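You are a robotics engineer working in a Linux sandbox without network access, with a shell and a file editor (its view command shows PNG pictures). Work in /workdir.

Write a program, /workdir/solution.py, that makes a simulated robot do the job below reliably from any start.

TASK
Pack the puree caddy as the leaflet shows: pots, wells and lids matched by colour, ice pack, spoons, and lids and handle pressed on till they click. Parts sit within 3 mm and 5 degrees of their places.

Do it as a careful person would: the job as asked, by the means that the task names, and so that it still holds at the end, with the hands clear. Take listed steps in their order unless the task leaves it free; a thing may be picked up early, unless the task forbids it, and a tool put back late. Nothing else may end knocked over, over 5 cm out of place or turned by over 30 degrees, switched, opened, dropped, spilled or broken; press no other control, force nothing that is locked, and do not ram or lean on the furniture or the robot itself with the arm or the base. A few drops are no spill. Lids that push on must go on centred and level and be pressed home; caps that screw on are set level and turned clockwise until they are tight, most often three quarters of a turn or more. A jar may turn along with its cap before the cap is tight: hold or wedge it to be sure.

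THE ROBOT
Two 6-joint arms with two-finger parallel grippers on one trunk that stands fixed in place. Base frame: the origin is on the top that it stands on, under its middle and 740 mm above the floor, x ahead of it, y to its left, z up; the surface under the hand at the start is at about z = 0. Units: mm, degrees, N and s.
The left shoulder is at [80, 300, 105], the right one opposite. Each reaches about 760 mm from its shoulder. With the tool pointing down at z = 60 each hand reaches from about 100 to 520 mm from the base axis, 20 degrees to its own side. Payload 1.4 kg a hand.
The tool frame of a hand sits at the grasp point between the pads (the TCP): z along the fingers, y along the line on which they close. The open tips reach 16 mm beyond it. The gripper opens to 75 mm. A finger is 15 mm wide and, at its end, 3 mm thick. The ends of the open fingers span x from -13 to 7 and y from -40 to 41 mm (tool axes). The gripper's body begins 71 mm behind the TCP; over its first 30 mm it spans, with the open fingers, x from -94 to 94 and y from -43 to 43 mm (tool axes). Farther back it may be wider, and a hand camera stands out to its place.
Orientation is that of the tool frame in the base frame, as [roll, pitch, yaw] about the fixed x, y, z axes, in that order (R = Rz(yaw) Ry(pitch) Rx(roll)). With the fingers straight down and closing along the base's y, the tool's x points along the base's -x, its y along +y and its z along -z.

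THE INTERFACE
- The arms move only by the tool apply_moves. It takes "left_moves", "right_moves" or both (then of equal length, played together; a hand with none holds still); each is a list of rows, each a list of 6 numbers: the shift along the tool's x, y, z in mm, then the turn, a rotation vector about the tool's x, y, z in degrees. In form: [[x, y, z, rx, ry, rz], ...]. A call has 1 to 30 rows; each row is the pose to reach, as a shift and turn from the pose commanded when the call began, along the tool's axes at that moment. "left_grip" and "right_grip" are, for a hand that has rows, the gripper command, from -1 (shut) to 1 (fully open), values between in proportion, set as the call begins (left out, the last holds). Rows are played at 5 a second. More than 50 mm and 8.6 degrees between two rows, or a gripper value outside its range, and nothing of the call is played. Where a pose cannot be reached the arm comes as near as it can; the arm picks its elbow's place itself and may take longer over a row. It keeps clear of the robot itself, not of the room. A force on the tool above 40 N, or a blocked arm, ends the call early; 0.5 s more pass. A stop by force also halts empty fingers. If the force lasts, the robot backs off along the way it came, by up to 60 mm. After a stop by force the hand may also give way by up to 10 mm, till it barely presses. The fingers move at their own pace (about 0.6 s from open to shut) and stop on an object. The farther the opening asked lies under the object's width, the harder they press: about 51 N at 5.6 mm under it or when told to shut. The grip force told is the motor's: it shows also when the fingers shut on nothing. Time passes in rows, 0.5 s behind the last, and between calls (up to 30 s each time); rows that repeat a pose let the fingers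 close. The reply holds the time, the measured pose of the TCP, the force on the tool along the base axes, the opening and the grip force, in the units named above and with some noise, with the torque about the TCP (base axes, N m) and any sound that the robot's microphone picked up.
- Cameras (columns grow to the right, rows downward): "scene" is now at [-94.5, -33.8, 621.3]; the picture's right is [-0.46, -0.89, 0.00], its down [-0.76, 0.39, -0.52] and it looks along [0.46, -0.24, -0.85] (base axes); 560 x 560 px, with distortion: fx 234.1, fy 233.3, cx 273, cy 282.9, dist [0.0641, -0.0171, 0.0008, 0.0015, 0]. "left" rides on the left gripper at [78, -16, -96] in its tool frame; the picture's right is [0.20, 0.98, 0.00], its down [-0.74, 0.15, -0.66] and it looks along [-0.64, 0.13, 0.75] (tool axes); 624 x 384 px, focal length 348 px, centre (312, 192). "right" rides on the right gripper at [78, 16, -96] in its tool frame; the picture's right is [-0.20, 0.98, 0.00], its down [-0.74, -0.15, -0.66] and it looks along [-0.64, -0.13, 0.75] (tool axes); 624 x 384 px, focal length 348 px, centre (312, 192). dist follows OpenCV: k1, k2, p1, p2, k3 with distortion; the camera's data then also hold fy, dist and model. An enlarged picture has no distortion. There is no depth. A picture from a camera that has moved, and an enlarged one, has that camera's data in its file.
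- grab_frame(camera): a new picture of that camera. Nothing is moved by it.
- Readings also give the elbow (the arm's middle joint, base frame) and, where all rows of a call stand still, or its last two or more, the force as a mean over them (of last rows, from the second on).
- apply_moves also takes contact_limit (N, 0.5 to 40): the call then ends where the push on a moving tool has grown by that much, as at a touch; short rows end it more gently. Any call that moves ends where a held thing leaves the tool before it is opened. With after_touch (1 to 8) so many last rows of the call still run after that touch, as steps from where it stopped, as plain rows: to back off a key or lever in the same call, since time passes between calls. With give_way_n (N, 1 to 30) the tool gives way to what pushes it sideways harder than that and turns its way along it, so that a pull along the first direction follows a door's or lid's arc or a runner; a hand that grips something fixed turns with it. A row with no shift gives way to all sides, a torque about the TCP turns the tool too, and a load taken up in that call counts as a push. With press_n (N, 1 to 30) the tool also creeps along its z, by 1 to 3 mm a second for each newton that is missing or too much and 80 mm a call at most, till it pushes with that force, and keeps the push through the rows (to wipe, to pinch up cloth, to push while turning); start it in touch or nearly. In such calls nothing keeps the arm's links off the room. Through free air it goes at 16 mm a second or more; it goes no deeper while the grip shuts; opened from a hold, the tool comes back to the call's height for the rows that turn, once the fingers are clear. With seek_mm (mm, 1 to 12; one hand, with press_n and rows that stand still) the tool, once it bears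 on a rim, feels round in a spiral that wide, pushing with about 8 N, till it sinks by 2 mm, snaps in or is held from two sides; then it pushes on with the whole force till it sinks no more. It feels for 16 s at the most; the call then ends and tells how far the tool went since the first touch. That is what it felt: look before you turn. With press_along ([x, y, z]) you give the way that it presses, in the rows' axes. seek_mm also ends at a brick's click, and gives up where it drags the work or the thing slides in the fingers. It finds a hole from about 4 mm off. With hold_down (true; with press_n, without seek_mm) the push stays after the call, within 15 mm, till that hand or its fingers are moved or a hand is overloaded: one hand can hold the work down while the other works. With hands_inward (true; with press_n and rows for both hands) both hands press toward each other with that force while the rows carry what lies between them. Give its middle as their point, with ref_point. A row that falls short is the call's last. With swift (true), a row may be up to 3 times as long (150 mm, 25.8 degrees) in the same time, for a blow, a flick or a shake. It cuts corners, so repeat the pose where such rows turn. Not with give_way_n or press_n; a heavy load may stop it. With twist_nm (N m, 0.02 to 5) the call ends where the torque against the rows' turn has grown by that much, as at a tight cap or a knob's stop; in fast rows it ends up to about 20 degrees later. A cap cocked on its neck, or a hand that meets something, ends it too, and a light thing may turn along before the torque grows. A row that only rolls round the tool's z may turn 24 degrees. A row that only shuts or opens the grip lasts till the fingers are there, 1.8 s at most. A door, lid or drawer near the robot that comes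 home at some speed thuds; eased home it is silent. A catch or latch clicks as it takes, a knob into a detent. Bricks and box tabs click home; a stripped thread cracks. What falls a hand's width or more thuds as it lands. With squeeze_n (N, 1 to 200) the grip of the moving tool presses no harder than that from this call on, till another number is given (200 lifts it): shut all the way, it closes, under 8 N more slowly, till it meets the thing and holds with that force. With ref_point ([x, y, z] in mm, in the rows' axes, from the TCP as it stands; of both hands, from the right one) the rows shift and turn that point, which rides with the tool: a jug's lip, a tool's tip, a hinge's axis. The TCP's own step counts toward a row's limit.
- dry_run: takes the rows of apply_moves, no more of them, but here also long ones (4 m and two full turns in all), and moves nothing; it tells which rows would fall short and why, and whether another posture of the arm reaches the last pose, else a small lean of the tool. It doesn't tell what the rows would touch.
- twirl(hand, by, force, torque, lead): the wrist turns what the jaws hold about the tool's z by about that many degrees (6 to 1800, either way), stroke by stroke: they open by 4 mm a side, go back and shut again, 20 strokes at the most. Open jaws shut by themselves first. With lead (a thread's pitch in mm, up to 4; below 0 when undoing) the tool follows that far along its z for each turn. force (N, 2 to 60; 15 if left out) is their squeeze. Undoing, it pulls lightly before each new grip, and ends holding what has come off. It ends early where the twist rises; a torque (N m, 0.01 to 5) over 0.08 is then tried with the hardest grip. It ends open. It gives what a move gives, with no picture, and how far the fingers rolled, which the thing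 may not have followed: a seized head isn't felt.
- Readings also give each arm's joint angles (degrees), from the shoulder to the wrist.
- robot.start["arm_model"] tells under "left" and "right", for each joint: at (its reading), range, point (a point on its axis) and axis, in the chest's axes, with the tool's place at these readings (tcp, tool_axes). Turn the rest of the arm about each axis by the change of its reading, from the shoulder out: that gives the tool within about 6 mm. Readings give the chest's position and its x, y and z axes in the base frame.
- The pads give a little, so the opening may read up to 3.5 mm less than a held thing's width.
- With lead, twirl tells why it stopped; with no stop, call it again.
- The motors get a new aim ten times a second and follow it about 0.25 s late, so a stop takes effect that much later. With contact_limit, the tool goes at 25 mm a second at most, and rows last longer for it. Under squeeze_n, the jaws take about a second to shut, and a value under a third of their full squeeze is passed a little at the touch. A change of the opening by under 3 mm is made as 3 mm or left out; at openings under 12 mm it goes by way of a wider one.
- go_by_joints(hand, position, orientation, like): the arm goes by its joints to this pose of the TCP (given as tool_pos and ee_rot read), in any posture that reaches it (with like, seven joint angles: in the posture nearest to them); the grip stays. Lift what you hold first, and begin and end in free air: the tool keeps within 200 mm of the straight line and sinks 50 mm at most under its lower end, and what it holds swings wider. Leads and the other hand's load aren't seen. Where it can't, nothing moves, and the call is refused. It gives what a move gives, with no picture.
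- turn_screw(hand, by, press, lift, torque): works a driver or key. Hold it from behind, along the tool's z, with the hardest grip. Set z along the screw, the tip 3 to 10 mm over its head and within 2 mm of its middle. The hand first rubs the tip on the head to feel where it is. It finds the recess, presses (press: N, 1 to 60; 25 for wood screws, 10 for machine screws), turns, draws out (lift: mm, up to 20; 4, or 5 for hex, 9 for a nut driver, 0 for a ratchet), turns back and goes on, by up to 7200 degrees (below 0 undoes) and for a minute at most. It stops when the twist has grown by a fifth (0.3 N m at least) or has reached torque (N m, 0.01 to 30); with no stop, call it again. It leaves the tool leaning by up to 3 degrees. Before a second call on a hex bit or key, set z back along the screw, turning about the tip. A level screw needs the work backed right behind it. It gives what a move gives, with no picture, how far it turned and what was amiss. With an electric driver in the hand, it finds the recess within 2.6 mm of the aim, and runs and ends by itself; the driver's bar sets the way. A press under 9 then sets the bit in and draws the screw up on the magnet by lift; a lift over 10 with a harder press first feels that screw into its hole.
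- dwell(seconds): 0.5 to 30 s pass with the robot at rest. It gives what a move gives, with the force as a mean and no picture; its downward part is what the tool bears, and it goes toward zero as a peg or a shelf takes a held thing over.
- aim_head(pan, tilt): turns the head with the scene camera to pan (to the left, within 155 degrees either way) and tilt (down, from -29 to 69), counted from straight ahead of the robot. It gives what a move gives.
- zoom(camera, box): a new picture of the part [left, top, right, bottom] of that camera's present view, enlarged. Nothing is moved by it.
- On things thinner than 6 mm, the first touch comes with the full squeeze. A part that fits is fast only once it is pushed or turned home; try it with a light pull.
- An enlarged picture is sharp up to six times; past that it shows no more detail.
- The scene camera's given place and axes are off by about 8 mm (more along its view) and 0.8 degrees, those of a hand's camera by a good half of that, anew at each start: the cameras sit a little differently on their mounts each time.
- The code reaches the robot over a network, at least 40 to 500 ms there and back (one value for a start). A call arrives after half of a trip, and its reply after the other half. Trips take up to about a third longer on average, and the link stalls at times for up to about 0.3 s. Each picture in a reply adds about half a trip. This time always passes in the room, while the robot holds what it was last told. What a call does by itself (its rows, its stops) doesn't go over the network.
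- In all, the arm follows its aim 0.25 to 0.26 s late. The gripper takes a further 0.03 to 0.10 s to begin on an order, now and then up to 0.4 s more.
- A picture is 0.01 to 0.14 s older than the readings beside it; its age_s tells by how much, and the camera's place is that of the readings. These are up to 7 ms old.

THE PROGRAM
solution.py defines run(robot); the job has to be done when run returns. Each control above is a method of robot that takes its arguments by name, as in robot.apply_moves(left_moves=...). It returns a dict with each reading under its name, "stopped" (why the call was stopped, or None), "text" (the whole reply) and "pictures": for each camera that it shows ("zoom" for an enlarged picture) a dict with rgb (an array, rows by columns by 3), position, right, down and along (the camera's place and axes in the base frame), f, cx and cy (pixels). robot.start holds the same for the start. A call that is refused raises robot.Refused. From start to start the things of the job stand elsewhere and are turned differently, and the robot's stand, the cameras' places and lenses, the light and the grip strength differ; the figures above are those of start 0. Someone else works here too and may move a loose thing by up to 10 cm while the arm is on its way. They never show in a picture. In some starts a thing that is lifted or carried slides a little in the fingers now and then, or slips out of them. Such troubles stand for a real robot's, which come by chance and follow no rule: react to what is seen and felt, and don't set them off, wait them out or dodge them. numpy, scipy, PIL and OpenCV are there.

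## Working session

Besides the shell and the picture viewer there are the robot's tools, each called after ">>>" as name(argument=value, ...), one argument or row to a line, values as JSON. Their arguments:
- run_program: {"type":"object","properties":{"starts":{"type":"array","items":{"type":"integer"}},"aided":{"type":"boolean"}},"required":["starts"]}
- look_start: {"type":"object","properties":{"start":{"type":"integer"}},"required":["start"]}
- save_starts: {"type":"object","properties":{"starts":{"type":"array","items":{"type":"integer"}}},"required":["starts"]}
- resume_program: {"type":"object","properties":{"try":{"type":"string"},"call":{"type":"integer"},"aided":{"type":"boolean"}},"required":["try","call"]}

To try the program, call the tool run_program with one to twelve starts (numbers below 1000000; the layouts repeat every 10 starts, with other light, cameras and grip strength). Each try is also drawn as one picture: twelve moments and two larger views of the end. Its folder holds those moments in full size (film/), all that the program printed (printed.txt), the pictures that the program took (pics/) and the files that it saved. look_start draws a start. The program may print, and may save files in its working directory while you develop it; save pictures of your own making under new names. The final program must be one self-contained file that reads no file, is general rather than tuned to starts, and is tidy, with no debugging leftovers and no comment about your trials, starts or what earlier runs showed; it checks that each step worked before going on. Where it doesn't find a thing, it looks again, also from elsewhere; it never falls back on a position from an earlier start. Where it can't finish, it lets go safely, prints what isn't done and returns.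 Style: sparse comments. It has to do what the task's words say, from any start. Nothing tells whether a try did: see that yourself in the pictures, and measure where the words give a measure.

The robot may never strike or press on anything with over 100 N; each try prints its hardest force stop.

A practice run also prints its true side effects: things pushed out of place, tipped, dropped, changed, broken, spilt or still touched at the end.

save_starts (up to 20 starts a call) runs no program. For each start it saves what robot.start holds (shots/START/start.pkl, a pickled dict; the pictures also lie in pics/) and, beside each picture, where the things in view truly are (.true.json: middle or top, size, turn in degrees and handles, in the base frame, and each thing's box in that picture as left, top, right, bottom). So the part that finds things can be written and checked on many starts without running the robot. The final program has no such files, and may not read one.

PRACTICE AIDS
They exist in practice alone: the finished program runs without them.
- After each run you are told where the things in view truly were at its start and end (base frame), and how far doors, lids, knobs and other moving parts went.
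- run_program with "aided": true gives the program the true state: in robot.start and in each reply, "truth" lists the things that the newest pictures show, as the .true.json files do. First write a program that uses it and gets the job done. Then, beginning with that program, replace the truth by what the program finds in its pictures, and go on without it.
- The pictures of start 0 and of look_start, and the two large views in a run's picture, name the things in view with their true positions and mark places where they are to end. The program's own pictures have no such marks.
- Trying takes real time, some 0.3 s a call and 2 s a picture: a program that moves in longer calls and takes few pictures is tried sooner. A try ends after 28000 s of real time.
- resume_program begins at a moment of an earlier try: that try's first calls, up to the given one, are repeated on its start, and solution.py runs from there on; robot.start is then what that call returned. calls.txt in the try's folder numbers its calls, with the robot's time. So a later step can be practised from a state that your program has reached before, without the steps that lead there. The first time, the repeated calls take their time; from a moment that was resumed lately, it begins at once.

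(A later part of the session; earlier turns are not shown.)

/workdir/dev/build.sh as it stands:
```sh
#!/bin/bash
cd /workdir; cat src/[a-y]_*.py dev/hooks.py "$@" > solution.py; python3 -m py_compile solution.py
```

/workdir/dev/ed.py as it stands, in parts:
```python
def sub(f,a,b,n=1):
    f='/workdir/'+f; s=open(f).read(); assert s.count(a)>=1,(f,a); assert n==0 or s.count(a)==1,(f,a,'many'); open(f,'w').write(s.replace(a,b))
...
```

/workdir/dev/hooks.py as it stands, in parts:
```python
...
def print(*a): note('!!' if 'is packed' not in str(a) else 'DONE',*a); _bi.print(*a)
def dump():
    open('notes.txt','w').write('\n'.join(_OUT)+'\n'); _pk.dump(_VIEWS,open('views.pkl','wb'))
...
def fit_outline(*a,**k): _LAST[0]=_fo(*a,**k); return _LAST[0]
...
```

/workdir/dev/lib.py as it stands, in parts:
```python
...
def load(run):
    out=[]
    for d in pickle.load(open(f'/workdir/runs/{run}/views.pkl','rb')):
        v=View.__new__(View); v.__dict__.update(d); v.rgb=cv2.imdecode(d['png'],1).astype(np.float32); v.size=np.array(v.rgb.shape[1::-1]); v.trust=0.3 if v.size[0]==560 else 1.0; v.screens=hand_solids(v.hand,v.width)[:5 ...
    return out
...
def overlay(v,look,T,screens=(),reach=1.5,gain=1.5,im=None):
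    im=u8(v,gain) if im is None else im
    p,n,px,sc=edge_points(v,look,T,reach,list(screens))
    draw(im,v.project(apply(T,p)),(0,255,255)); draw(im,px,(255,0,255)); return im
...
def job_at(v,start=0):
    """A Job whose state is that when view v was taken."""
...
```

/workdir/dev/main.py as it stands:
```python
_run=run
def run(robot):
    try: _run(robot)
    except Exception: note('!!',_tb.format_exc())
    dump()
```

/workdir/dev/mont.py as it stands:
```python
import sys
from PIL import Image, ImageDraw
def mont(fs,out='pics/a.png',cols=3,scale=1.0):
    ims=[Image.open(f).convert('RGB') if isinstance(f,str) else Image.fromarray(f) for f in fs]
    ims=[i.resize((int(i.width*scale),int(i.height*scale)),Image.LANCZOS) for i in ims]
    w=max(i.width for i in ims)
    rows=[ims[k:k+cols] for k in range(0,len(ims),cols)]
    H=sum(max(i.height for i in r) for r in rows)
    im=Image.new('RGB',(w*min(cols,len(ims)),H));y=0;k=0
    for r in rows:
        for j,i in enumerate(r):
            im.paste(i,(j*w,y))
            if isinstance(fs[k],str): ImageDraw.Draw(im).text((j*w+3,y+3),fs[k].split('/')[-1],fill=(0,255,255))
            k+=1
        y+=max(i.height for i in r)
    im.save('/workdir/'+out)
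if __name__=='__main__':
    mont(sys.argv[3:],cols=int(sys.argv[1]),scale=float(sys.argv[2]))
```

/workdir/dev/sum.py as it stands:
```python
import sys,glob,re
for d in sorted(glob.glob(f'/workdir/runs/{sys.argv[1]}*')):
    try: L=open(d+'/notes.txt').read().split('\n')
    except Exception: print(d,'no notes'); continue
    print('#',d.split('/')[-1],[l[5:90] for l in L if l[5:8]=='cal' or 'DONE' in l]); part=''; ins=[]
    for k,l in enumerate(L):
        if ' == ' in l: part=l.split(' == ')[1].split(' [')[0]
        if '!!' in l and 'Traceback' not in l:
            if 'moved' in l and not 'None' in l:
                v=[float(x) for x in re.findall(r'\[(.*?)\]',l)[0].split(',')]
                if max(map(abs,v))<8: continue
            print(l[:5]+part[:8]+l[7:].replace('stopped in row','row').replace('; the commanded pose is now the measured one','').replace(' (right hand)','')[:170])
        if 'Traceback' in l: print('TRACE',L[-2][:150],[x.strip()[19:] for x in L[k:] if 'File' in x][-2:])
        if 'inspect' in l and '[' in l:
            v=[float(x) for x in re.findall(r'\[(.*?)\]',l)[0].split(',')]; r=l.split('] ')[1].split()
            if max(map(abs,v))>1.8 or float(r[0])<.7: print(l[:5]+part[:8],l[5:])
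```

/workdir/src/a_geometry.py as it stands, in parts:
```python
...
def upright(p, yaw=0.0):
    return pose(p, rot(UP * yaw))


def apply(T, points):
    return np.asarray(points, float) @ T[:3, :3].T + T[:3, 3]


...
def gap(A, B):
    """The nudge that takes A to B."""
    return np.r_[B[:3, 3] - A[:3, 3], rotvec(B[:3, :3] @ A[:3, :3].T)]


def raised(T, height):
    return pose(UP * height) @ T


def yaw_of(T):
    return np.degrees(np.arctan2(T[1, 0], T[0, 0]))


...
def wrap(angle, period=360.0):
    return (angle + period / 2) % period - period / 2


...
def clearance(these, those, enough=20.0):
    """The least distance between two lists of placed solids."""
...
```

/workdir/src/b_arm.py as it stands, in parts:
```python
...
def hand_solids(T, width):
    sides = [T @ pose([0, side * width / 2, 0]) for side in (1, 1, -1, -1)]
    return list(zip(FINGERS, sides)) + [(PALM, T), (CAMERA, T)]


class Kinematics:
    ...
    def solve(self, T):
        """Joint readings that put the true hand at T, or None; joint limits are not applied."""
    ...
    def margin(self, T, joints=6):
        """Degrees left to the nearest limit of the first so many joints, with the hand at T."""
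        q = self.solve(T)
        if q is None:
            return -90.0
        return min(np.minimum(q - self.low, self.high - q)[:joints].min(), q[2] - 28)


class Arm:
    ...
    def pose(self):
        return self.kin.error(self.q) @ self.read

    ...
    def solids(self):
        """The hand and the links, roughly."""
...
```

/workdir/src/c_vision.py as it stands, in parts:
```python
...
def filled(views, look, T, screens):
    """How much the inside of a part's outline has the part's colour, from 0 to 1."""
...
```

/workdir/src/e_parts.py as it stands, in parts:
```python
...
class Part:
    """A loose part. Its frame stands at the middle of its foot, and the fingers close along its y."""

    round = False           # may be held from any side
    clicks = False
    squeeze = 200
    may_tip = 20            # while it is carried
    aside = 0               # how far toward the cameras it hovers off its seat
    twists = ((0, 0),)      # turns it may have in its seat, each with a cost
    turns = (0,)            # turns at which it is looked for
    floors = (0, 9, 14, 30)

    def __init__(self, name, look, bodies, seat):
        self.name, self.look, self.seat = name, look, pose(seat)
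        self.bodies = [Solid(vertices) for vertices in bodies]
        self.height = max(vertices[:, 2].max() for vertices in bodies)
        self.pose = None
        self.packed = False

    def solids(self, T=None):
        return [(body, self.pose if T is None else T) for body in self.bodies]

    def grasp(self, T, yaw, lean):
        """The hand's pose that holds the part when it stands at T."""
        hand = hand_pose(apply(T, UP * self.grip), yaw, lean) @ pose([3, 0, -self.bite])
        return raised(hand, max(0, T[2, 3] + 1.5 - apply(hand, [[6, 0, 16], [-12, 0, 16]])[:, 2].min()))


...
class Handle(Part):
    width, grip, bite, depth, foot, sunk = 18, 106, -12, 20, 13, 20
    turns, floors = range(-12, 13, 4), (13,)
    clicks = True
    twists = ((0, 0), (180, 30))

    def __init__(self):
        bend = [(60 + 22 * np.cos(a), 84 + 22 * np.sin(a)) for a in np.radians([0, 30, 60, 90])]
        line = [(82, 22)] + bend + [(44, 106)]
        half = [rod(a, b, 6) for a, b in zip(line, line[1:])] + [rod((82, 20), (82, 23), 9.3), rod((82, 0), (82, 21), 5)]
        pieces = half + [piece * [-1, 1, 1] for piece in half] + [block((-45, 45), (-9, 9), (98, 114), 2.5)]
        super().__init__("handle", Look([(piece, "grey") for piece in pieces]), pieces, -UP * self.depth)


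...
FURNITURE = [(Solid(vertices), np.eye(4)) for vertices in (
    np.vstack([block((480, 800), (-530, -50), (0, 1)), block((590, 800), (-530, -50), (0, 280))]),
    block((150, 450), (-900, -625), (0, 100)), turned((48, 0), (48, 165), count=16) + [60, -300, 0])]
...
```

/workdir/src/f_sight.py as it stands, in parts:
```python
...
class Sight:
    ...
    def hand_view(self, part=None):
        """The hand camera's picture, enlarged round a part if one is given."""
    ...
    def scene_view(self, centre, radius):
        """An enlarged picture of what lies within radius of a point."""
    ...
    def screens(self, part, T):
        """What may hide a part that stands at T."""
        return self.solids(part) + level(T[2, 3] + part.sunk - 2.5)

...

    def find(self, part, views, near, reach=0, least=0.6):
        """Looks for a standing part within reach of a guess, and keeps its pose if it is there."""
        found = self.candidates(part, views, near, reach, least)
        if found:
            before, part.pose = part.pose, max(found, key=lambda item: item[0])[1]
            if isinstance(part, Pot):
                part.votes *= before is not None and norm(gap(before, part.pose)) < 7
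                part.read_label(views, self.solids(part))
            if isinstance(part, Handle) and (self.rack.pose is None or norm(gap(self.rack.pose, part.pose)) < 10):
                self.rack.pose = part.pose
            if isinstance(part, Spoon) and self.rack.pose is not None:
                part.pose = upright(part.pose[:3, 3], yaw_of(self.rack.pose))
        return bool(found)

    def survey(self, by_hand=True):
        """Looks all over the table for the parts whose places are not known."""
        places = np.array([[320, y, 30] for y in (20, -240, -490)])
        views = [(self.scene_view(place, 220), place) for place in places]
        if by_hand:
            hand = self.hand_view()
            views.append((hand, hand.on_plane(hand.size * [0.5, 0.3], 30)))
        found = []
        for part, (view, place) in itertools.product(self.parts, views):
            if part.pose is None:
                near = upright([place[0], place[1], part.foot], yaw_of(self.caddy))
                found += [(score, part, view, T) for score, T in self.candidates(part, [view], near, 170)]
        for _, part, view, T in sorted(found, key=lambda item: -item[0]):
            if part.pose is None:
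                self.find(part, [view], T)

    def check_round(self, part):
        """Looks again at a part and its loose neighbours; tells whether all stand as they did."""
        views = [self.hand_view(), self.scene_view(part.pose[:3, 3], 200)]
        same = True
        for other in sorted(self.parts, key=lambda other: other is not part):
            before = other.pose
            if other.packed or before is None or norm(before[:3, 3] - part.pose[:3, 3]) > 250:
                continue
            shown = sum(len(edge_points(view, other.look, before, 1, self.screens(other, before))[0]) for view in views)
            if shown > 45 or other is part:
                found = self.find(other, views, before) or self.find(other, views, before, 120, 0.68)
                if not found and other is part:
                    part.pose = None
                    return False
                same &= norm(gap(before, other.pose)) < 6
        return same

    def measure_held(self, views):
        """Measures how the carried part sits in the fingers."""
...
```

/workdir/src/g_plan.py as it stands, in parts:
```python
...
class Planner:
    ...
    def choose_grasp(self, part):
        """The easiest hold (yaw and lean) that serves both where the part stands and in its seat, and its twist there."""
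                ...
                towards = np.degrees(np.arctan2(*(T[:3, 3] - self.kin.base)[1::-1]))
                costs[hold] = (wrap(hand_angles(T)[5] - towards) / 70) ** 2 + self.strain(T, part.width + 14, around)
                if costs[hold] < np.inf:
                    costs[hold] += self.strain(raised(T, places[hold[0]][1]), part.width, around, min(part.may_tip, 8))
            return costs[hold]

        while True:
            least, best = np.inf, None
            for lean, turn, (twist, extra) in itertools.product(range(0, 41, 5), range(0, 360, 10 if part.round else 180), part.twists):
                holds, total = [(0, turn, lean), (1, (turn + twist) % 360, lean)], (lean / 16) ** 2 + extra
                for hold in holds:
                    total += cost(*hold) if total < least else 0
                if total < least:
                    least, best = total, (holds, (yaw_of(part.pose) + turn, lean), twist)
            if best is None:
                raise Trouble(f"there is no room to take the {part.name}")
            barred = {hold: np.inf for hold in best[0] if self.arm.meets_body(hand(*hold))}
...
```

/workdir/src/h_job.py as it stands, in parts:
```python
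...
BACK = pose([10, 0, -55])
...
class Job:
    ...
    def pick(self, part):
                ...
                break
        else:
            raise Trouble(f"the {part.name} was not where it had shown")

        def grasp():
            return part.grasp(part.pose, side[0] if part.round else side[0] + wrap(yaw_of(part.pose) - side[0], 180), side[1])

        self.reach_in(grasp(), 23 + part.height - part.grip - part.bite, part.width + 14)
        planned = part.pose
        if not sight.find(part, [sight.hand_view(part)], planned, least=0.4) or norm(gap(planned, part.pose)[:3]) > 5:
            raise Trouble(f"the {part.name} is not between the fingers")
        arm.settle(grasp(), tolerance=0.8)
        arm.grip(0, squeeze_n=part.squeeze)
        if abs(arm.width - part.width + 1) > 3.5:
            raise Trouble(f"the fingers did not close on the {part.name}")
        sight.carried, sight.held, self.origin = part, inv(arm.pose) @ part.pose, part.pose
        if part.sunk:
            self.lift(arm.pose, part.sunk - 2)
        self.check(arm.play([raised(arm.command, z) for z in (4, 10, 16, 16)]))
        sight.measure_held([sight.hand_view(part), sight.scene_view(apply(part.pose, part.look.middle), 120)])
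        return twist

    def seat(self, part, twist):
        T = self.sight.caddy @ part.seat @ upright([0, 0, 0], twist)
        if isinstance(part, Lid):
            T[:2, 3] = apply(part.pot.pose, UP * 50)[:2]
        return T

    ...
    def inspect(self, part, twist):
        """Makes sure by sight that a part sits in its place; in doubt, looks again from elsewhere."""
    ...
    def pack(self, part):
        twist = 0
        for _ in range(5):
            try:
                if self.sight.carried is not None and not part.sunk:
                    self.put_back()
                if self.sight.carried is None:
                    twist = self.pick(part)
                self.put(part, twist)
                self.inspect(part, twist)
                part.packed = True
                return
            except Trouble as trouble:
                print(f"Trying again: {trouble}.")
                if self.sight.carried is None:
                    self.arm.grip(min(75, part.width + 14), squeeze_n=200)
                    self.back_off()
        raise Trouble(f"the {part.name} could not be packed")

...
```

```bash
cd /workdir && cat dev/lib.py dev/ed.py && ls runs | tail -16 && python3 dev/sum.py 024 | grep -v measure_held | head -50
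```

```text
import sys,glob,pickle,json
sys.path.insert(0,'/workdir/dev')
from mont import mont
exec(''.join(open(f).read() for f in sorted(glob.glob('/workdir/src/[a-y]_*.py'))))
np.set_printoptions(precision=2,suppress=True,linewidth=170)
def load(run):
    out=[]
    for d in pickle.load(open(f'/workdir/runs/{run}/views.pkl','rb')):
        v=View.__new__(View); v.__dict__.update(d); v.rgb=cv2.imdecode(d['png'],1).astype(np.float32); v.size=np.array(v.rgb.shape[1::-1]); v.trust=0.3 if v.size[0]==560 else 1.0; v.screens=hand_solids(v.hand,v.width)[:5] if hasattr(v,'hand') and v.size[0]!=560 else []; out.append(v)
    return out
def u8(v,gain=1): return np.clip(v.rgb*gain,0,255).astype(np.uint8)
def draw(im,uv,col=(0,255,255),s=1):
    for p in np.asarray(uv).reshape(-1,2):
        if np.isfinite(p).all() and abs(p).max()<5000: cv2.circle(im,tuple(((p*s-.5)*16).astype(int).tolist()),14,col,-1,cv2.LINE_AA,4)
    return im

def true_pose(v,n):
    t=v.tr[n]; return v.W@upright(t['centre'][:2]+[t['foot_top_z'][0]],t['yaw'])
def overlay(v,look,T,screens=(),reach=1.5,gain=1.5,im=None):
    im=u8(v,gain) if im is None else im
    p,n,px,sc=edge_points(v,look,T,reach,list(screens))
    draw(im,v.project(apply(T,p)),(0,255,255)); draw(im,px,(255,0,255)); return im
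def start_of(s): return pickle.load(open(f'/workdir/shots/{s}/start.pkl','rb'))
class FakeRobot:
    def __init__(s,start=0): s.start=start_of(start%10)
def make_parts(cols=('orange','green','purple','yellow')):
    pots=[Pot(PUREES[c],w) for c,w in zip(cols,WELLS)]
    return pots+[Lid(c,p) for c,p in zip(cols,pots)]+[IcePack(),Spoon('far spoon',52),Spoon('near spoon',-52),Handle()]
def job_at(v,start=0):
    """A Job whose state is that when view v was taken."""
    j=Job(FakeRobot(start)); s=j.sight; s.parts=make_parts(); s.caddy=v.caddy; s.rack.pose=v.rack; j.arm.kin.values=getattr(v,'kin',j.arm.kin.values); s.colours=('orange','green','purple','yellow'); s.look=caddy_look(s.colours)
    for p in s.parts:
        p.pose=v.poses.get(p.name)
        if p.name==v.carried: s.carried=p; s.held=v.held
    j.arm.q=v.q; j.arm.read=inv(j.arm.kin.error(v.q))@v.hand; j.arm.width=v.width
    if v.size[0]==560: v.screens=j.arm.solids()
    j.P={p.name:p for p in s.parts}
    return j
def index(vs): print(' '.join(f"{i}:{v.tag[:6]}{'S' if v.size[0]==560 else ''}@{int(v.t)}" for i,v in enumerate(vs)))
def ideal_job(s,dx=0,dy=0,dyaw=0):
    """A Job with everything at its true place in layout s."""
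    j=Job(FakeRobot(s)); S=j.sight; th=[]
    for f in glob.glob(f'/workdir/shots/{s}/pics/*.true.json'): th+=json.load(open(f))['things']
    def get(n): 
        out=[]
        for t in th:
            if t['name']==n and t['centre'] not in [o['centre'] for o in out]: out.append(t)
        return [upright(t['centre'][:2]+[t['foot_top_z'][0]],t['yaw']) for t in sorted(out,key=lambda t:t['centre'][1])]
    S.caddy=nudge(raised(get('puree caddy')[0],30),np.r_[dx,dy,0,0,0,dyaw]); S.parts=make_parts(); j.P={p.name:p for p in S.parts}
    for p in S.parts:
        n=p.name.replace(' pot',' puree pot').replace(' lid',' pot lid').replace('handle','caddy handle')
        p.pose=get('feeding spoon')[p.name=='near spoon'] if 'spoon' in n else get(n)[0]
    S.rack.pose=j.P['handle'].pose
    return j
def sub(f,a,b,n=1):
    f='/workdir/'+f; s=open(f).read(); assert s.count(a)>=1,(f,a); assert n==0 or s.count(a)==1,(f,a,'many'); open(f,'w').write(s.replace(a,b))
def between(f,a,b,new):
    f='/workdir/'+f; s=open(f).read(); i=s.index(a); j=s.index(b,i) if b else len(s); open(f,'w').write(s[:i]+new+s[j:])
022_start6
023_start21
023_start30
023_start33
023_start34
023_start38
023_start7
024_start100
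024_start101
024_start102
024_start104
024_start105
024_start106
024_start108
024_start112
024_start117
# 024_start100 ['cal [277.3,-242.6,30.] -91.53 16 [-12.5,2.9]', 'DONE The caddy is packed.']
# 024_start101 ['cal [284.3,-240.8,30.] -94.88 16 [29.8,-1.]', 'DONE The caddy is packed.']
 389 ice pack Trying again: the ice pack is not between the fingers.
 573 handle SHORT move [' row 12 (row 12: joint 4 at its end (1 is at the shoulder); short by 8.0 mm and 1.0 degrees)'] [289.1,-262.7,239.1,21.3,-9.5,-95.8]
 574 handle Trying again: the hand fell short of its goal.
 576 handle SHORT move [' row 2 (row 2: joint 4 at its end (1 is at the shoulder); short by 6.0 mm and 1.0 degrees)'] [284.8,-248.5,238.8,22.,-7.8,-96.3]
 578 handle Trying again: the hand fell short of its goal.
# 024_start102 ['cal [277.9,-233.9,30.] -93.54 16 [-10.2,4.]', 'DONE The caddy is packed.']
 197 banana p moved banana pot [12.4,-66.1,-0.6,0.]
 424 ice pack moved ice pack None
 428 ice pack moved ice pack None
 535 far spoo lower False [-4.,0.2,23.3,-0.1,0.2,0.1] [0.6,0.1,16.2]
# 024_start104 ['cal [261.9,-242.,30.] -89.43 16 [-14.6,11.3]', 'DONE The caddy is packed.']
 214 plum pot   inspect [2.,0.2,-1.2,-0.1,0.7,-0.3] 0.99 208.00
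 322 green li moved far spoon [9.8,-1.,-0.2,0.2]
 569 near spo moved near spoon None
# 024_start105 ['cal [275.6,-238.6,30.] -92.52 16 [3.5,-4.6]', 'DONE The caddy is packed.']
 291 green li moved near spoon [10.1,-1.,-0.2,0.1]
 333 purple l moved near spoon [-13.1,1.5,0.3,0.]
# 024_start106 ['cal [297.7,-243.4,30.] -89.69 16 [-5.7,19.]', 'DONE The caddy is packed.']
 137 pea pot moved pea pot [28.,39.6,-0.2,1.]
 839 handle lower False [-3.6,-0.8,17.7,0.2,0.5,-0.1] [0.2,3.9,20.1]
# 024_start108 ['cal [306.5,-239.2,30.] -94.66 16 [23.5,7.8]', 'DONE The caddy is packed.']
  90 carrot p Trying again: the carrot pot does not show in the fingers.
 131 carrot p Trying again: the carrot pot does not show in the fingers.
 513 purple l body [247.7,-281.3,67.5,-0.,-25.,35.4]
# 024_start112 ['cal [279.1,-233.4,30.] -93.52 16 [-14.4,14.8]', 'DONE The caddy is packed.']
  61 carrot p moved carrot pot [29.,-45.7,-0.4,-16.]
# 024_start117 ['cal [300.7,-227.3,30.] -96.26 16 [22.9,4.7]', 'DONE The caddy is packed.']
 223 banana p STOP row 8: the held thing left the tool [222.3,-101.9,128.5] [0.6,-1.4,1.] 20.90
 225 banana p Trying again: the banana pot slipped out of the fingers.
 638 handle SHORT pick [' row 3 (row 3: joint 4 at its end (1 is at the shoulder); short by 7.0 mm and 0.0 degrees)'] [427.8,-474.1,140.6,-0.6,0.,90.2]
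```

```bash
cd /workdir/dev && cat > t.py <<'E'
from lib import *
ims=[]
for run,t0,t1 in (('024_start101',380,400),('024_start102',420,440)):
    vs=load(run)
    for i,v in enumerate(vs):
        if t0<=v.t<=t1 and v.tag!='survey':
            j=job_at(v); p=j.P['ice pack']
            if p.pose is None: continue
            sc=j.sight.screens(p,p.pose)
            T,s,l=fit_outline([v],p.look,p.pose,[6,6,.7,0,0,4],screens=sc)
            print(run,i,v.tag,v.t,v.size,p.pose[:3,3],gap(p.pose,T),round(s,2),l,round(filled([v],p.look,p.pose,sc),2),v.white)
            ims.append(overlay(v,p.look,p.pose,sc,3,1.2))
print(len(ims))
import inspect; print(inspect.getsource(mont))
pickle.dump(ims,open('/tmp/ims.pkl','wb'))
E
python3 t.py
```

```text
024_start101 108 check_round 384.1 [624 384] [437.6    8.87   3.51] [-0.35 -1.71 -0.35  0.    0.   -1.66] 0.73 102.0 0.95 [172.94 183.56 162.69]
024_start101 109 check_round 384.1 [560 560] [437.6    8.87   3.51] [ 1.61  3.73  0.09  0.    0.   -1.03] 1.0 152.0 1.0 [179.4  186.93 164.  ]
024_start101 110 pick 389.9 [624 384] [437.7   12.6    4.84] [-0.81 -3.65 -0.16  0.    0.   -0.59] 0.37 48.0 0.97 [172.94 183.56 162.69]
024_start101 111 check_round 396.2 [624 384] [437.7   12.6    4.84] [ 0.35 -6.46 -0.58  0.    0.   -0.17] 0.59 82.0 0.95 [172.94 183.56 162.69]
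024_start101 112 check_round 396.2 [560 560] [437.7   12.6    4.84] [0.29 0.04 0.08 0.   0.   0.25] 1.0 146.0 1.0 [179.4  186.93 164.  ]
024_start102 110 check_round 424.9 [624 384] [416.49   5.4    3.48] [-2.96  0.01 -0.26  0.    0.    0.93] 0.72 98.0 0.99 [165.   166.28 144.36]
024_start102 111 check_round 424.9 [560 560] [416.49   5.4    3.48] [0.03 0.04 0.02 0.   0.   0.47] 1.0 152.0 0.99 [144.1  149.14 130.54]
024_start102 116 check_round 428.8 [624 384] [416.09   5.44   3.96] [-2.74 -0.46 -0.36  0.    0.    0.47] 0.75 100.0 0.99 [165.   166.28 144.36]
024_start102 117 check_round 428.8 [560 560] [416.09   5.44   3.96] [ 0.01  0.01 -0.    0.    0.    0.04] 1.0 152.0 0.99 [144.1  149.14 130.54]
024_start102 122 check_round 432.6 [624 384] [416.05   5.46   3.97] [-1.99 -0.49 -0.22  0.    0.    0.48] 0.72 100.0 0.99 [165.   166.28 144.36]
024_start102 123 check_round 432.6 [560 560] [416.05   5.46   3.97] [ 0.04 -0.03 -0.    0.    0.    0.13] 1.0 146.0 1.0 [144.1  149.14 130.54]
024_start102 124 pick 438.4 [624 384] [414.15   5.47   3.56] [-0.28 -0.1  -0.71  0.    0.   -0.08] 0.64 84.0 0.82 [165.   166.28 144.36]
12
def mont(fs,out='pics/a.png',cols=3,scale=1.0):
    ims=[Image.open(f).convert('RGB') if isinstance(f,str) else Image.fromarray(f) for f in fs]
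    ims=[i.resize((int(i.width*scale),int(i.height*scale)),Image.LANCZOS) for i in ims]
    w=max(i.width for i in ims)
    rows=[ims[k:k+cols] for k in range(0,len(ims),cols)]
    H=sum(max(i.height for i in r) for r in rows)
    im=Image.new('RGB',(w*min(cols,len(ims)),H));y=0;k=0
    for r in rows:
        for j,i in enumerate(r):
            im.paste(i,(j*w,y))
            if isinstance(fs[k],str): ImageDraw.Draw(im).text((j*w+3,y+3),fs[k].split('/')[-1],fill=(0,255,255))
            k+=1
        y+=max(i.height for i in r)
    im.save('/workdir/'+out)
```

```bash
cd /workdir/dev && python3 -c "
from lib import *
ims=pickle.load(open('/tmp/ims.pkl','rb'))
mont([ims[i] for i in (0,2,3,5,9,11)],'pics/a.png',3,0.9)"
```

```text
(no output)
```

View /workdir/pics/a.png

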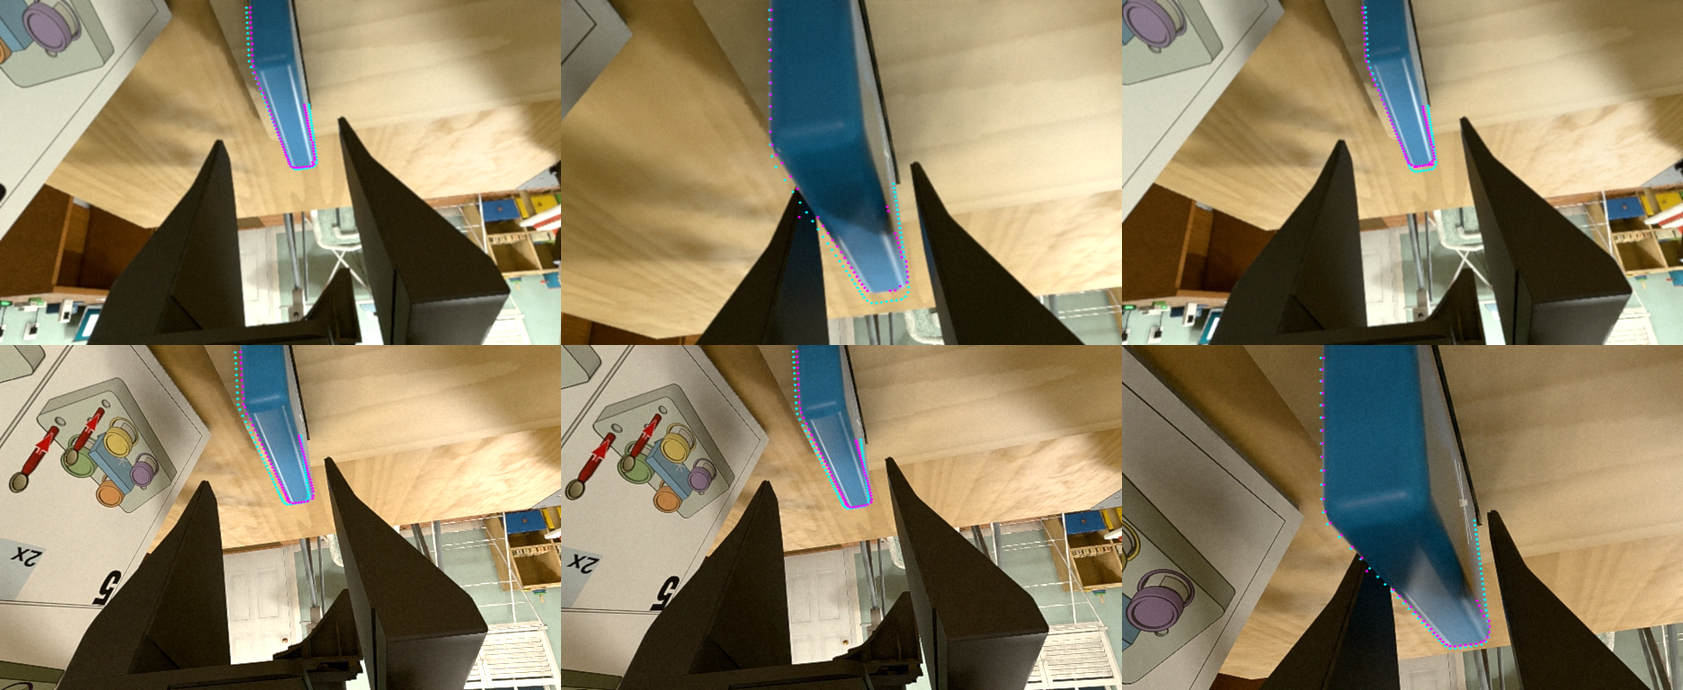

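```bash
cd /workdir/dev && cat > t.py <<'E'
from ed import *
sub('src/f_sight.py',"""                found = self.find(other, views, before) or self.find(other, views, before, 120, 0.68)
""","""                found = (self.find(other, views, before) or any(self.find(other, [view], before) for view in views)
                         or self.find(other, views, before, 120))
""")
sub('src/f_sight.py',"""self.find(other, views, before) or any(""","""self.find(other, views, before, least=0.6) or any(""")
sub('src/f_sight.py',"def find(self, part, views, near, reach=0, least=0.6):","def find(self, part, views, near, reach=0, least=0.68):")
sub('src/f_sight.py',"                self.find(part, [view], T)\n","                self.find(part, [view], T, least=0.6)\n")
sub('src/h_job.py',"""        planned = part.pose
        if not sight.find(part, [sight.hand_view(part)], planned, least=0.4) or norm(gap(planned, part.pose)[:3]) > 5:
""","""        planned, close = part.pose, [sight.hand_view(part)]
        shown = sight.find(part, close, planned, least=0.4) or filled(close, part.look, planned, sight.screens(part, planned)) > 0.7
        if not shown or norm(gap(planned, part.pose)[:3]) > 5:
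""")
sub('src/h_job.py',"""        sight.measure_held([sight.hand_view(part), sight.scene_view(apply(part.pose, part.look.middle), 120)])
        return twist""","""        with contextlib.suppress(Trouble):  # it is measured again over the caddy
            sight.measure_held([sight.hand_view(part), sight.scene_view(apply(part.pose, part.look.middle), 120)])
        return twist""")
sub('src/h_job.py',"""        twist = 0
        for _ in range(5):""","""        twist = 0
        for _ in range(7):""")
sub('src/e_parts.py',"may_tip = 20  ","may_tip = 28  ")
E
python3 t.py; grep -n "handle" -A28 /workdir/runs/024_start101/notes.txt | sed -n '/== handle/,$p' | head -40; grep -n "== handle" /workdir/runs/02[34]*/notes.txt
```

```text
92: 548 == handle [440.8,-483.,12.8] -90.64 yaw -90 lean 15 twist 0
93- 566   measure_held [1.,-1.2,0.7,-0.8,0.5,-0.]
94- 573 !! SHORT move [' row 12 (row 12: joint 4 at its end (1 is at the shoulder); short by 8.0 mm and 1.0 degrees)'] [289.1,-262.7,239.1,21.3,-9.5,-95.8]
95- 574 !! Trying again: the hand fell short of its goal.
96- 576 !! SHORT move [' row 2 (row 2: joint 4 at its end (1 is at the shoulder); short by 6.0 mm and 1.0 degrees)'] [284.8,-248.5,238.8,22.,-7.8,-96.3]
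97- 578 !! Trying again: the hand fell short of its goal.
98- 583   caddy_views [0.,0.,0.,0.1,-0.6,-0.5,-0.,0.1,-0.2]
99- 583   measure_held [-1.2,0.1,1.4,0.,-0.5,-0.4]
100- 601   lower True [0.5,0.1,-0.5,-0.1,-0.1,-0.1] [0.8,0.1,8.7]
101- 604    heard: snap F [3.7,-0.9,17.2]
102- 609   caddy_views [-0.,0.1,-0.,-0.,-0.2,-0.5,-0.1,-0.,-0.1]
103- 609   inspect [-0.2,-0.2,-0.6,0.2,-0.6,-0.] 0.93 530.00
104- 613 DONE The caddy is packed.
/workdir/runs/023_start21/notes.txt:94: 541 == handle [440.6,-481.6,13.4] -90.74 yaw -90 lean 15 twist 0
/workdir/runs/023_start30/notes.txt:91: 554 == handle [431.2,-483.6,11.7] -90.70 yaw -90 lean 15 twist 0
/workdir/runs/023_start33/notes.txt:92: 724 == handle [418.2,-482.8,11.5] -87.28 yaw -87 lean 15 twist 0
/workdir/runs/023_start34/notes.txt:91: 577 == handle [433.3,-481.7,12.1] -89.79 yaw -89 lean 15 twist 0
/workdir/runs/023_start38/notes.txt:88: 720 == handle [455.3,-481.3,12.2] -90.36 yaw -90 lean 35 twist 180
/workdir/runs/023_start7/notes.txt:93: 768 == handle [428.1,-472.8,11.9] -89.90 yaw 90 lean 0 twist 0
/workdir/runs/023_start7/notes.txt:102: 805 == handle [427.9,-472.5,11.7] -89.85 yaw 90 lean 0 twist 0
/workdir/runs/023_start7/notes.txt:109: 836 == handle [427.5,-472.4,11.9] -89.89 yaw 90 lean 0 twist 0
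/workdir/runs/023_start7/notes.txt:119: 867 == handle [427.6,-472.5,11.8] -89.84 yaw 90 lean 0 twist 0
/workdir/runs/024_start100/notes.txt:88: 672 == handle [431.3,-482.1,11.2] -90.28 yaw -90 lean 15 twist 0
/workdir/runs/024_start101/notes.txt:92: 548 == handle [440.8,-483.,12.8] -90.64 yaw -90 lean 15 twist 0
/workdir/runs/024_start102/notes.txt:103: 611 == handle [425.3,-496.5,11.2] -95.98 yaw -95 lean 15 twist 0
/workdir/runs/024_start104/notes.txt:94: 631 == handle [433.9,-480.3,12.9] -89.68 yaw -89 lean 15 twist 0
/workdir/runs/024_start105/notes.txt:90: 570 == handle [432.1,-485.2,11.9] -88.92 yaw -88 lean 15 twist 0
/workdir/runs/024_start106/notes.txt:91: 773 == handle [440.,-479.8,12.5] -89.90 yaw -89 lean 20 twist 0
/workdir/runs/024_start108/notes.txt:96: 746 == handle [455.2,-481.1,12.8] -90.37 yaw -90 lean 35 twist 180
/workdir/runs/024_start112/notes.txt:88: 555 == handle [426.5,-495.8,11.2] -95.90 yaw -95 lean 15 twist 0
/workdir/runs/024_start117/notes.txt:97: 611 == handle [426.9,-473.7,12.2] -89.99 yaw 90 lean 0 twist 0
```

```bash
cd /workdir/dev && cat > t.py <<'E'
from lib import *
vs=load('024_start108')
v=[v for v in vs if v.part=='handle'][0]
j=job_at(v,8); p=j.P['handle']; S=j.sight
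around=S.solids(p)+FURNITURE
print(j.arm.kin.base, j.arm.kin.low, j.arm.kin.high)
for name,P,up in (('pick',p.pose,p.sunk+20),('seat',S.caddy@p.seat,p.depth+12)):
  for turn in (0,180):
    for lean in range(-20,46,5):
        T=p.grasp(P,yaw_of(P)+turn,lean)
        q=j.arm.kin.solve(T)
        print(name,turn,lean,'room %.1f margin %.1f / %.1f'%(clearance(hand_solids(T,32),around,12),j.arm.kin.margin(T),j.arm.kin.margin(raised(T,up))),None if q is None else q.round())
E
python3 t.py
```

```text
[  60.1 -300.2   64.2] [-148.  -88.    2.  -88.    2. -118.] [173. 118. 175.  88. 178. 118.]
pick 0 -20 room 12.0 margin -90.0 / -90.0 None
pick 0 -15 room 12.0 margin -24.0 / -90.0 [-33.  61.  21. 112.  77.  58.]
pick 0 -10 room 12.0 margin -15.9 / -90.0 [-32.  54.  33. 104.  81.  59.]
pick 0 -5 room 12.0 margin -10.5 / -90.0 [-31.  49.  40.  98.  85.  61.]
pick 0 0 room 12.0 margin -5.9 / -90.0 [-29.  45.  46.  94.  89.  63.]
pick 0 5 room 12.0 margin -1.8 / -15.8 [-28.  42.  51.  90.  94.  64.]
pick 0 10 room 12.0 margin 1.9 / -10.5 [-26.  39.  55.  86.  99.  65.]
pick 0 15 room 12.0 margin 5.4 / -6.1 [-25.  37.  59.  83. 103.  67.]
pick 0 20 room 12.0 margin 8.7 / -2.2 [-23.  35.  63.  79. 108.  68.]
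pick 0 25 room 12.0 margin 11.8 / 1.4 [-21.  33.  67.  76. 113.  69.]
pick 0 30 room 12.0 margin 14.8 / 4.8 [-19.  31.  70.  73. 118.  70.]
pick 0 35 room 12.0 margin 17.7 / 8.0 [-18.  29.  73.  70. 123.  71.]
pick 0 40 room 12.0 margin 20.5 / 11.0 [-16.  28.  76.  68. 128.  71.]
pick 0 45 room 12.0 margin 23.3 / 14.1 [-14.  27.  79.  65. 133.  72.]
pick 180 -20 room 12.0 margin 14.3 / 5.0 [ -13.   29.   77.   74.  110. -102.]
pick 180 -15 room 12.0 margin 11.4 / 1.9 [ -14.   30.   74.   77.  105. -103.]
pick 180 -10 room 12.0 margin 8.3 / -1.5 [ -16.   31.   71.   80.  100. -104.]
pick 180 -5 room 12.0 margin 5.1 / -5.1 [ -18.   33.   68.   83.   95. -106.]
pick 180 0 room 12.0 margin 1.6 / -9.1 [ -20.   35.   64.   86.   90. -108.]
pick 180 5 room 12.0 margin -2.2 / -13.5 [ -21.   37.   60.   90.   85. -109.]
pick 180 10 room 12.0 margin -6.3 / -18.6 [ -23.   39.   56.   94.   81. -111.]
pick 180 15 room 12.0 margin -10.8 / -25.0 [ -25.   42.   51.   99.   76. -114.]
pick 180 20 room 12.0 margin -15.9 / -90.0 [ -26.   45.   45.  104.   72. -116.]
pick 180 25 room 12.0 margin -21.8 / -90.0 [ -28.   50.   38.  110.   68. -118.]
pick 180 30 room 12.0 margin -29.5 / -90.0 [ -29.   55.   28.  117.   64. -121.]
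pick 180 35 room 12.0 margin -90.0 / -90.0 None
pick 180 40 room 12.0 margin -90.0 / -90.0 None
pick 180 45 room 10.1 margin -90.0 / -90.0 None
seat 0 -20 room 6.5 margin 16.6 / 9.2 [ -7.  -5. 120.  71.  69.  89.]
seat 0 -15 room 11.5 margin 15.9 / 8.5 [ -4.  -5. 118.  72.  74.  92.]
seat 0 -10 room 12.0 margin 14.9 / 7.6 [ -2.  -6. 117.  73.  79.  95.]
seat 0 -5 room 12.0 margin 13.7 / 6.4 [  1.  -5. 116.  74.  84.  98.]
seat 0 0 room 12.0 margin 12.3 / 5.0 [  5.  -5. 115.  76.  89. 101.]
seat 0 5 room 12.0 margin 10.6 / 3.3 [  8.  -4. 113.  77.  94. 104.]
seat 0 10 room 12.0 margin 8.7 / 1.4 [ 11.  -3. 112.  79.  99. 107.]
seat 0 15 room 12.0 margin 6.5 / -0.8 [ 14.  -2. 110.  82. 104. 110.]
seat 0 20 room 12.0 margin 4.0 / -3.2 [ 17.   0. 109.  84. 108. 114.]
seat 0 25 room 12.0 margin 0.3 / -6.0 [ 19.   2. 107.  87. 112. 118.]
seat 0 30 room 12.0 margin -3.6 / -9.0 [ 22.   5. 106.  90. 116. 122.]
seat 0 35 room 12.0 margin -7.7 / -12.2 [ 25.   7. 104.  93. 120. 126.]
seat 0 40 room 12.0 margin -12.0 / -15.7 [ 27.  10. 103.  97. 123. 130.]
seat 0 45 room 12.0 margin -16.5 / -19.4 [ 29.  13. 101. 100. 126. 135.]
seat 180 -20 room 12.0 margin 5.2 / -1.9 [ 31.  10. 105.  83. 106. -51.]
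seat 180 -15 room 12.0 margin 7.3 / 0.1 [ 29.   7. 106.  81. 102. -54.]
seat 180 -10 room 12.0 margin 9.2 / 1.9 [ 27.   5. 107.  79.  98. -57.]
seat 180 -5 room 12.0 margin 10.9 / 3.6 [ 24.   3. 108.  77.  94. -59.]
seat 180 0 room 12.0 margin 12.5 / 5.2 [ 22.   0. 109.  76.  90. -62.]
seat 180 5 room 12.0 margin 13.8 / 6.5 [ 19.  -1. 111.  74.  85. -64.]
seat 180 10 room 12.0 margin 15.0 / 7.7 [ 17.  -3. 112.  73.  80. -67.]
seat 180 15 room 12.0 margin 16.0 / 8.7 [ 14.  -4. 113.  72.  75. -70.]
seat 180 20 room 12.0 margin 16.7 / 9.4 [ 11.  -5. 114.  71.  70. -72.]
seat 180 25 room 12.0 margin 17.2 / 9.9 [  8.  -6. 115.  71.  65. -75.]
seat 180 30 room 12.0 margin 17.4 / 10.1 [  4.  -7. 116.  71.  60. -78.]
seat 180 35 room 12.0 margin 17.3 / 9.9 [  1.  -6. 117.  71.  55. -81.]
seat 180 40 room 12.0 margin 16.8 / 9.4 [ -2.  -6. 118.  71.  50. -85.]
seat 180 45 room 12.0 margin 15.9 / 8.5 [ -5.  -5. 119.  72.  44. -89.]
```

```bash
cd /workdir/dev && cat > t.py <<'E'
from ed import *
sub('src/e_parts.py',"""    turns = (0,)            # turns at which it is looked for
""","""    leans = range(0, 41, 5)
    turns = (0,)            # turns at which it is looked for
""")
sub('src/e_parts.py',"""    clicks = True
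    twists = ((0, 0), (180, 30))
""","""    clicks, leans = True, range(-15, 41, 5)
    twists = ((0, 0), (180, 100))
""")
sub('src/g_plan.py',"itertools.product(range(0, 41, 5), range","itertools.product(part.leans, range")
E
python3 t.py; cat > t.py <<'E'
from lib import *
for s in (100,101,102,104,105,106,108,117):
    vs=load('024_start%d'%s)
    v=[v for v in vs if v.part=='handle'][0]
    j=job_at(v,s); p=j.P['handle']; S=j.sight
    j.arm.meets_body=lambda T:False
    side,tw=j.plan.choose_grasp(p)
    T=p.grasp(p.pose,*side); H=inv(T)@p.pose; U=S.caddy@p.seat@upright([0,0,0],tw)@inv(H)
    m=j.arm.kin.margin
    print(s,p.pose[:3,3],round(wrap(side[0])),side[1],tw,np.array([m(T),m(raised(T,40)),m(T@BACK,6),m(U),m(raised(U,32))]))
E
python3 t.py; grep -n "== " /workdir/runs/024*/notes.txt | grep -v "twist 0" | grep -v " lid"
```

```text
100 [ 431.31 -482.06   11.24] 90 -10 0 [13.26  7.14  3.12 14.35  7.04]
101 [ 440.81 -483.04   12.83] 89 -15 0 [13.27  6.78  2.8  10.18  2.91]
102 [ 425.33 -496.54   11.18] 84 -10 0 [14.39  6.43  2.31 14.57  7.28]
104 [ 433.93 -480.3    12.88] 90 -10 0 [ 8.94  5.94  1.91 13.18  5.84]
105 [ 432.08 -485.25   11.88] 91 -10 0 [10.38  8.26  4.24 14.88  7.58]
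106 [ 440.02 -479.8    12.5 ] 90 -15 0 [12.86  7.09  3.15 11.38  4.12]
108 [ 455.23 -481.1    12.8 ] 90 -15 0 [11.39  1.9  -2.23  7.29  0.07]
117 [ 426.92 -473.71   12.23] 90 -10 0 [ 9.04  4.83  0.88 10.59  3.34]
/workdir/runs/024_start108/notes.txt:96: 746 == handle [455.2,-481.1,12.8] -90.37 yaw -90 lean 35 twist 180
```

```bash
cd /workdir && dev/build.sh dev/main.py
```

```text
(no output)
```

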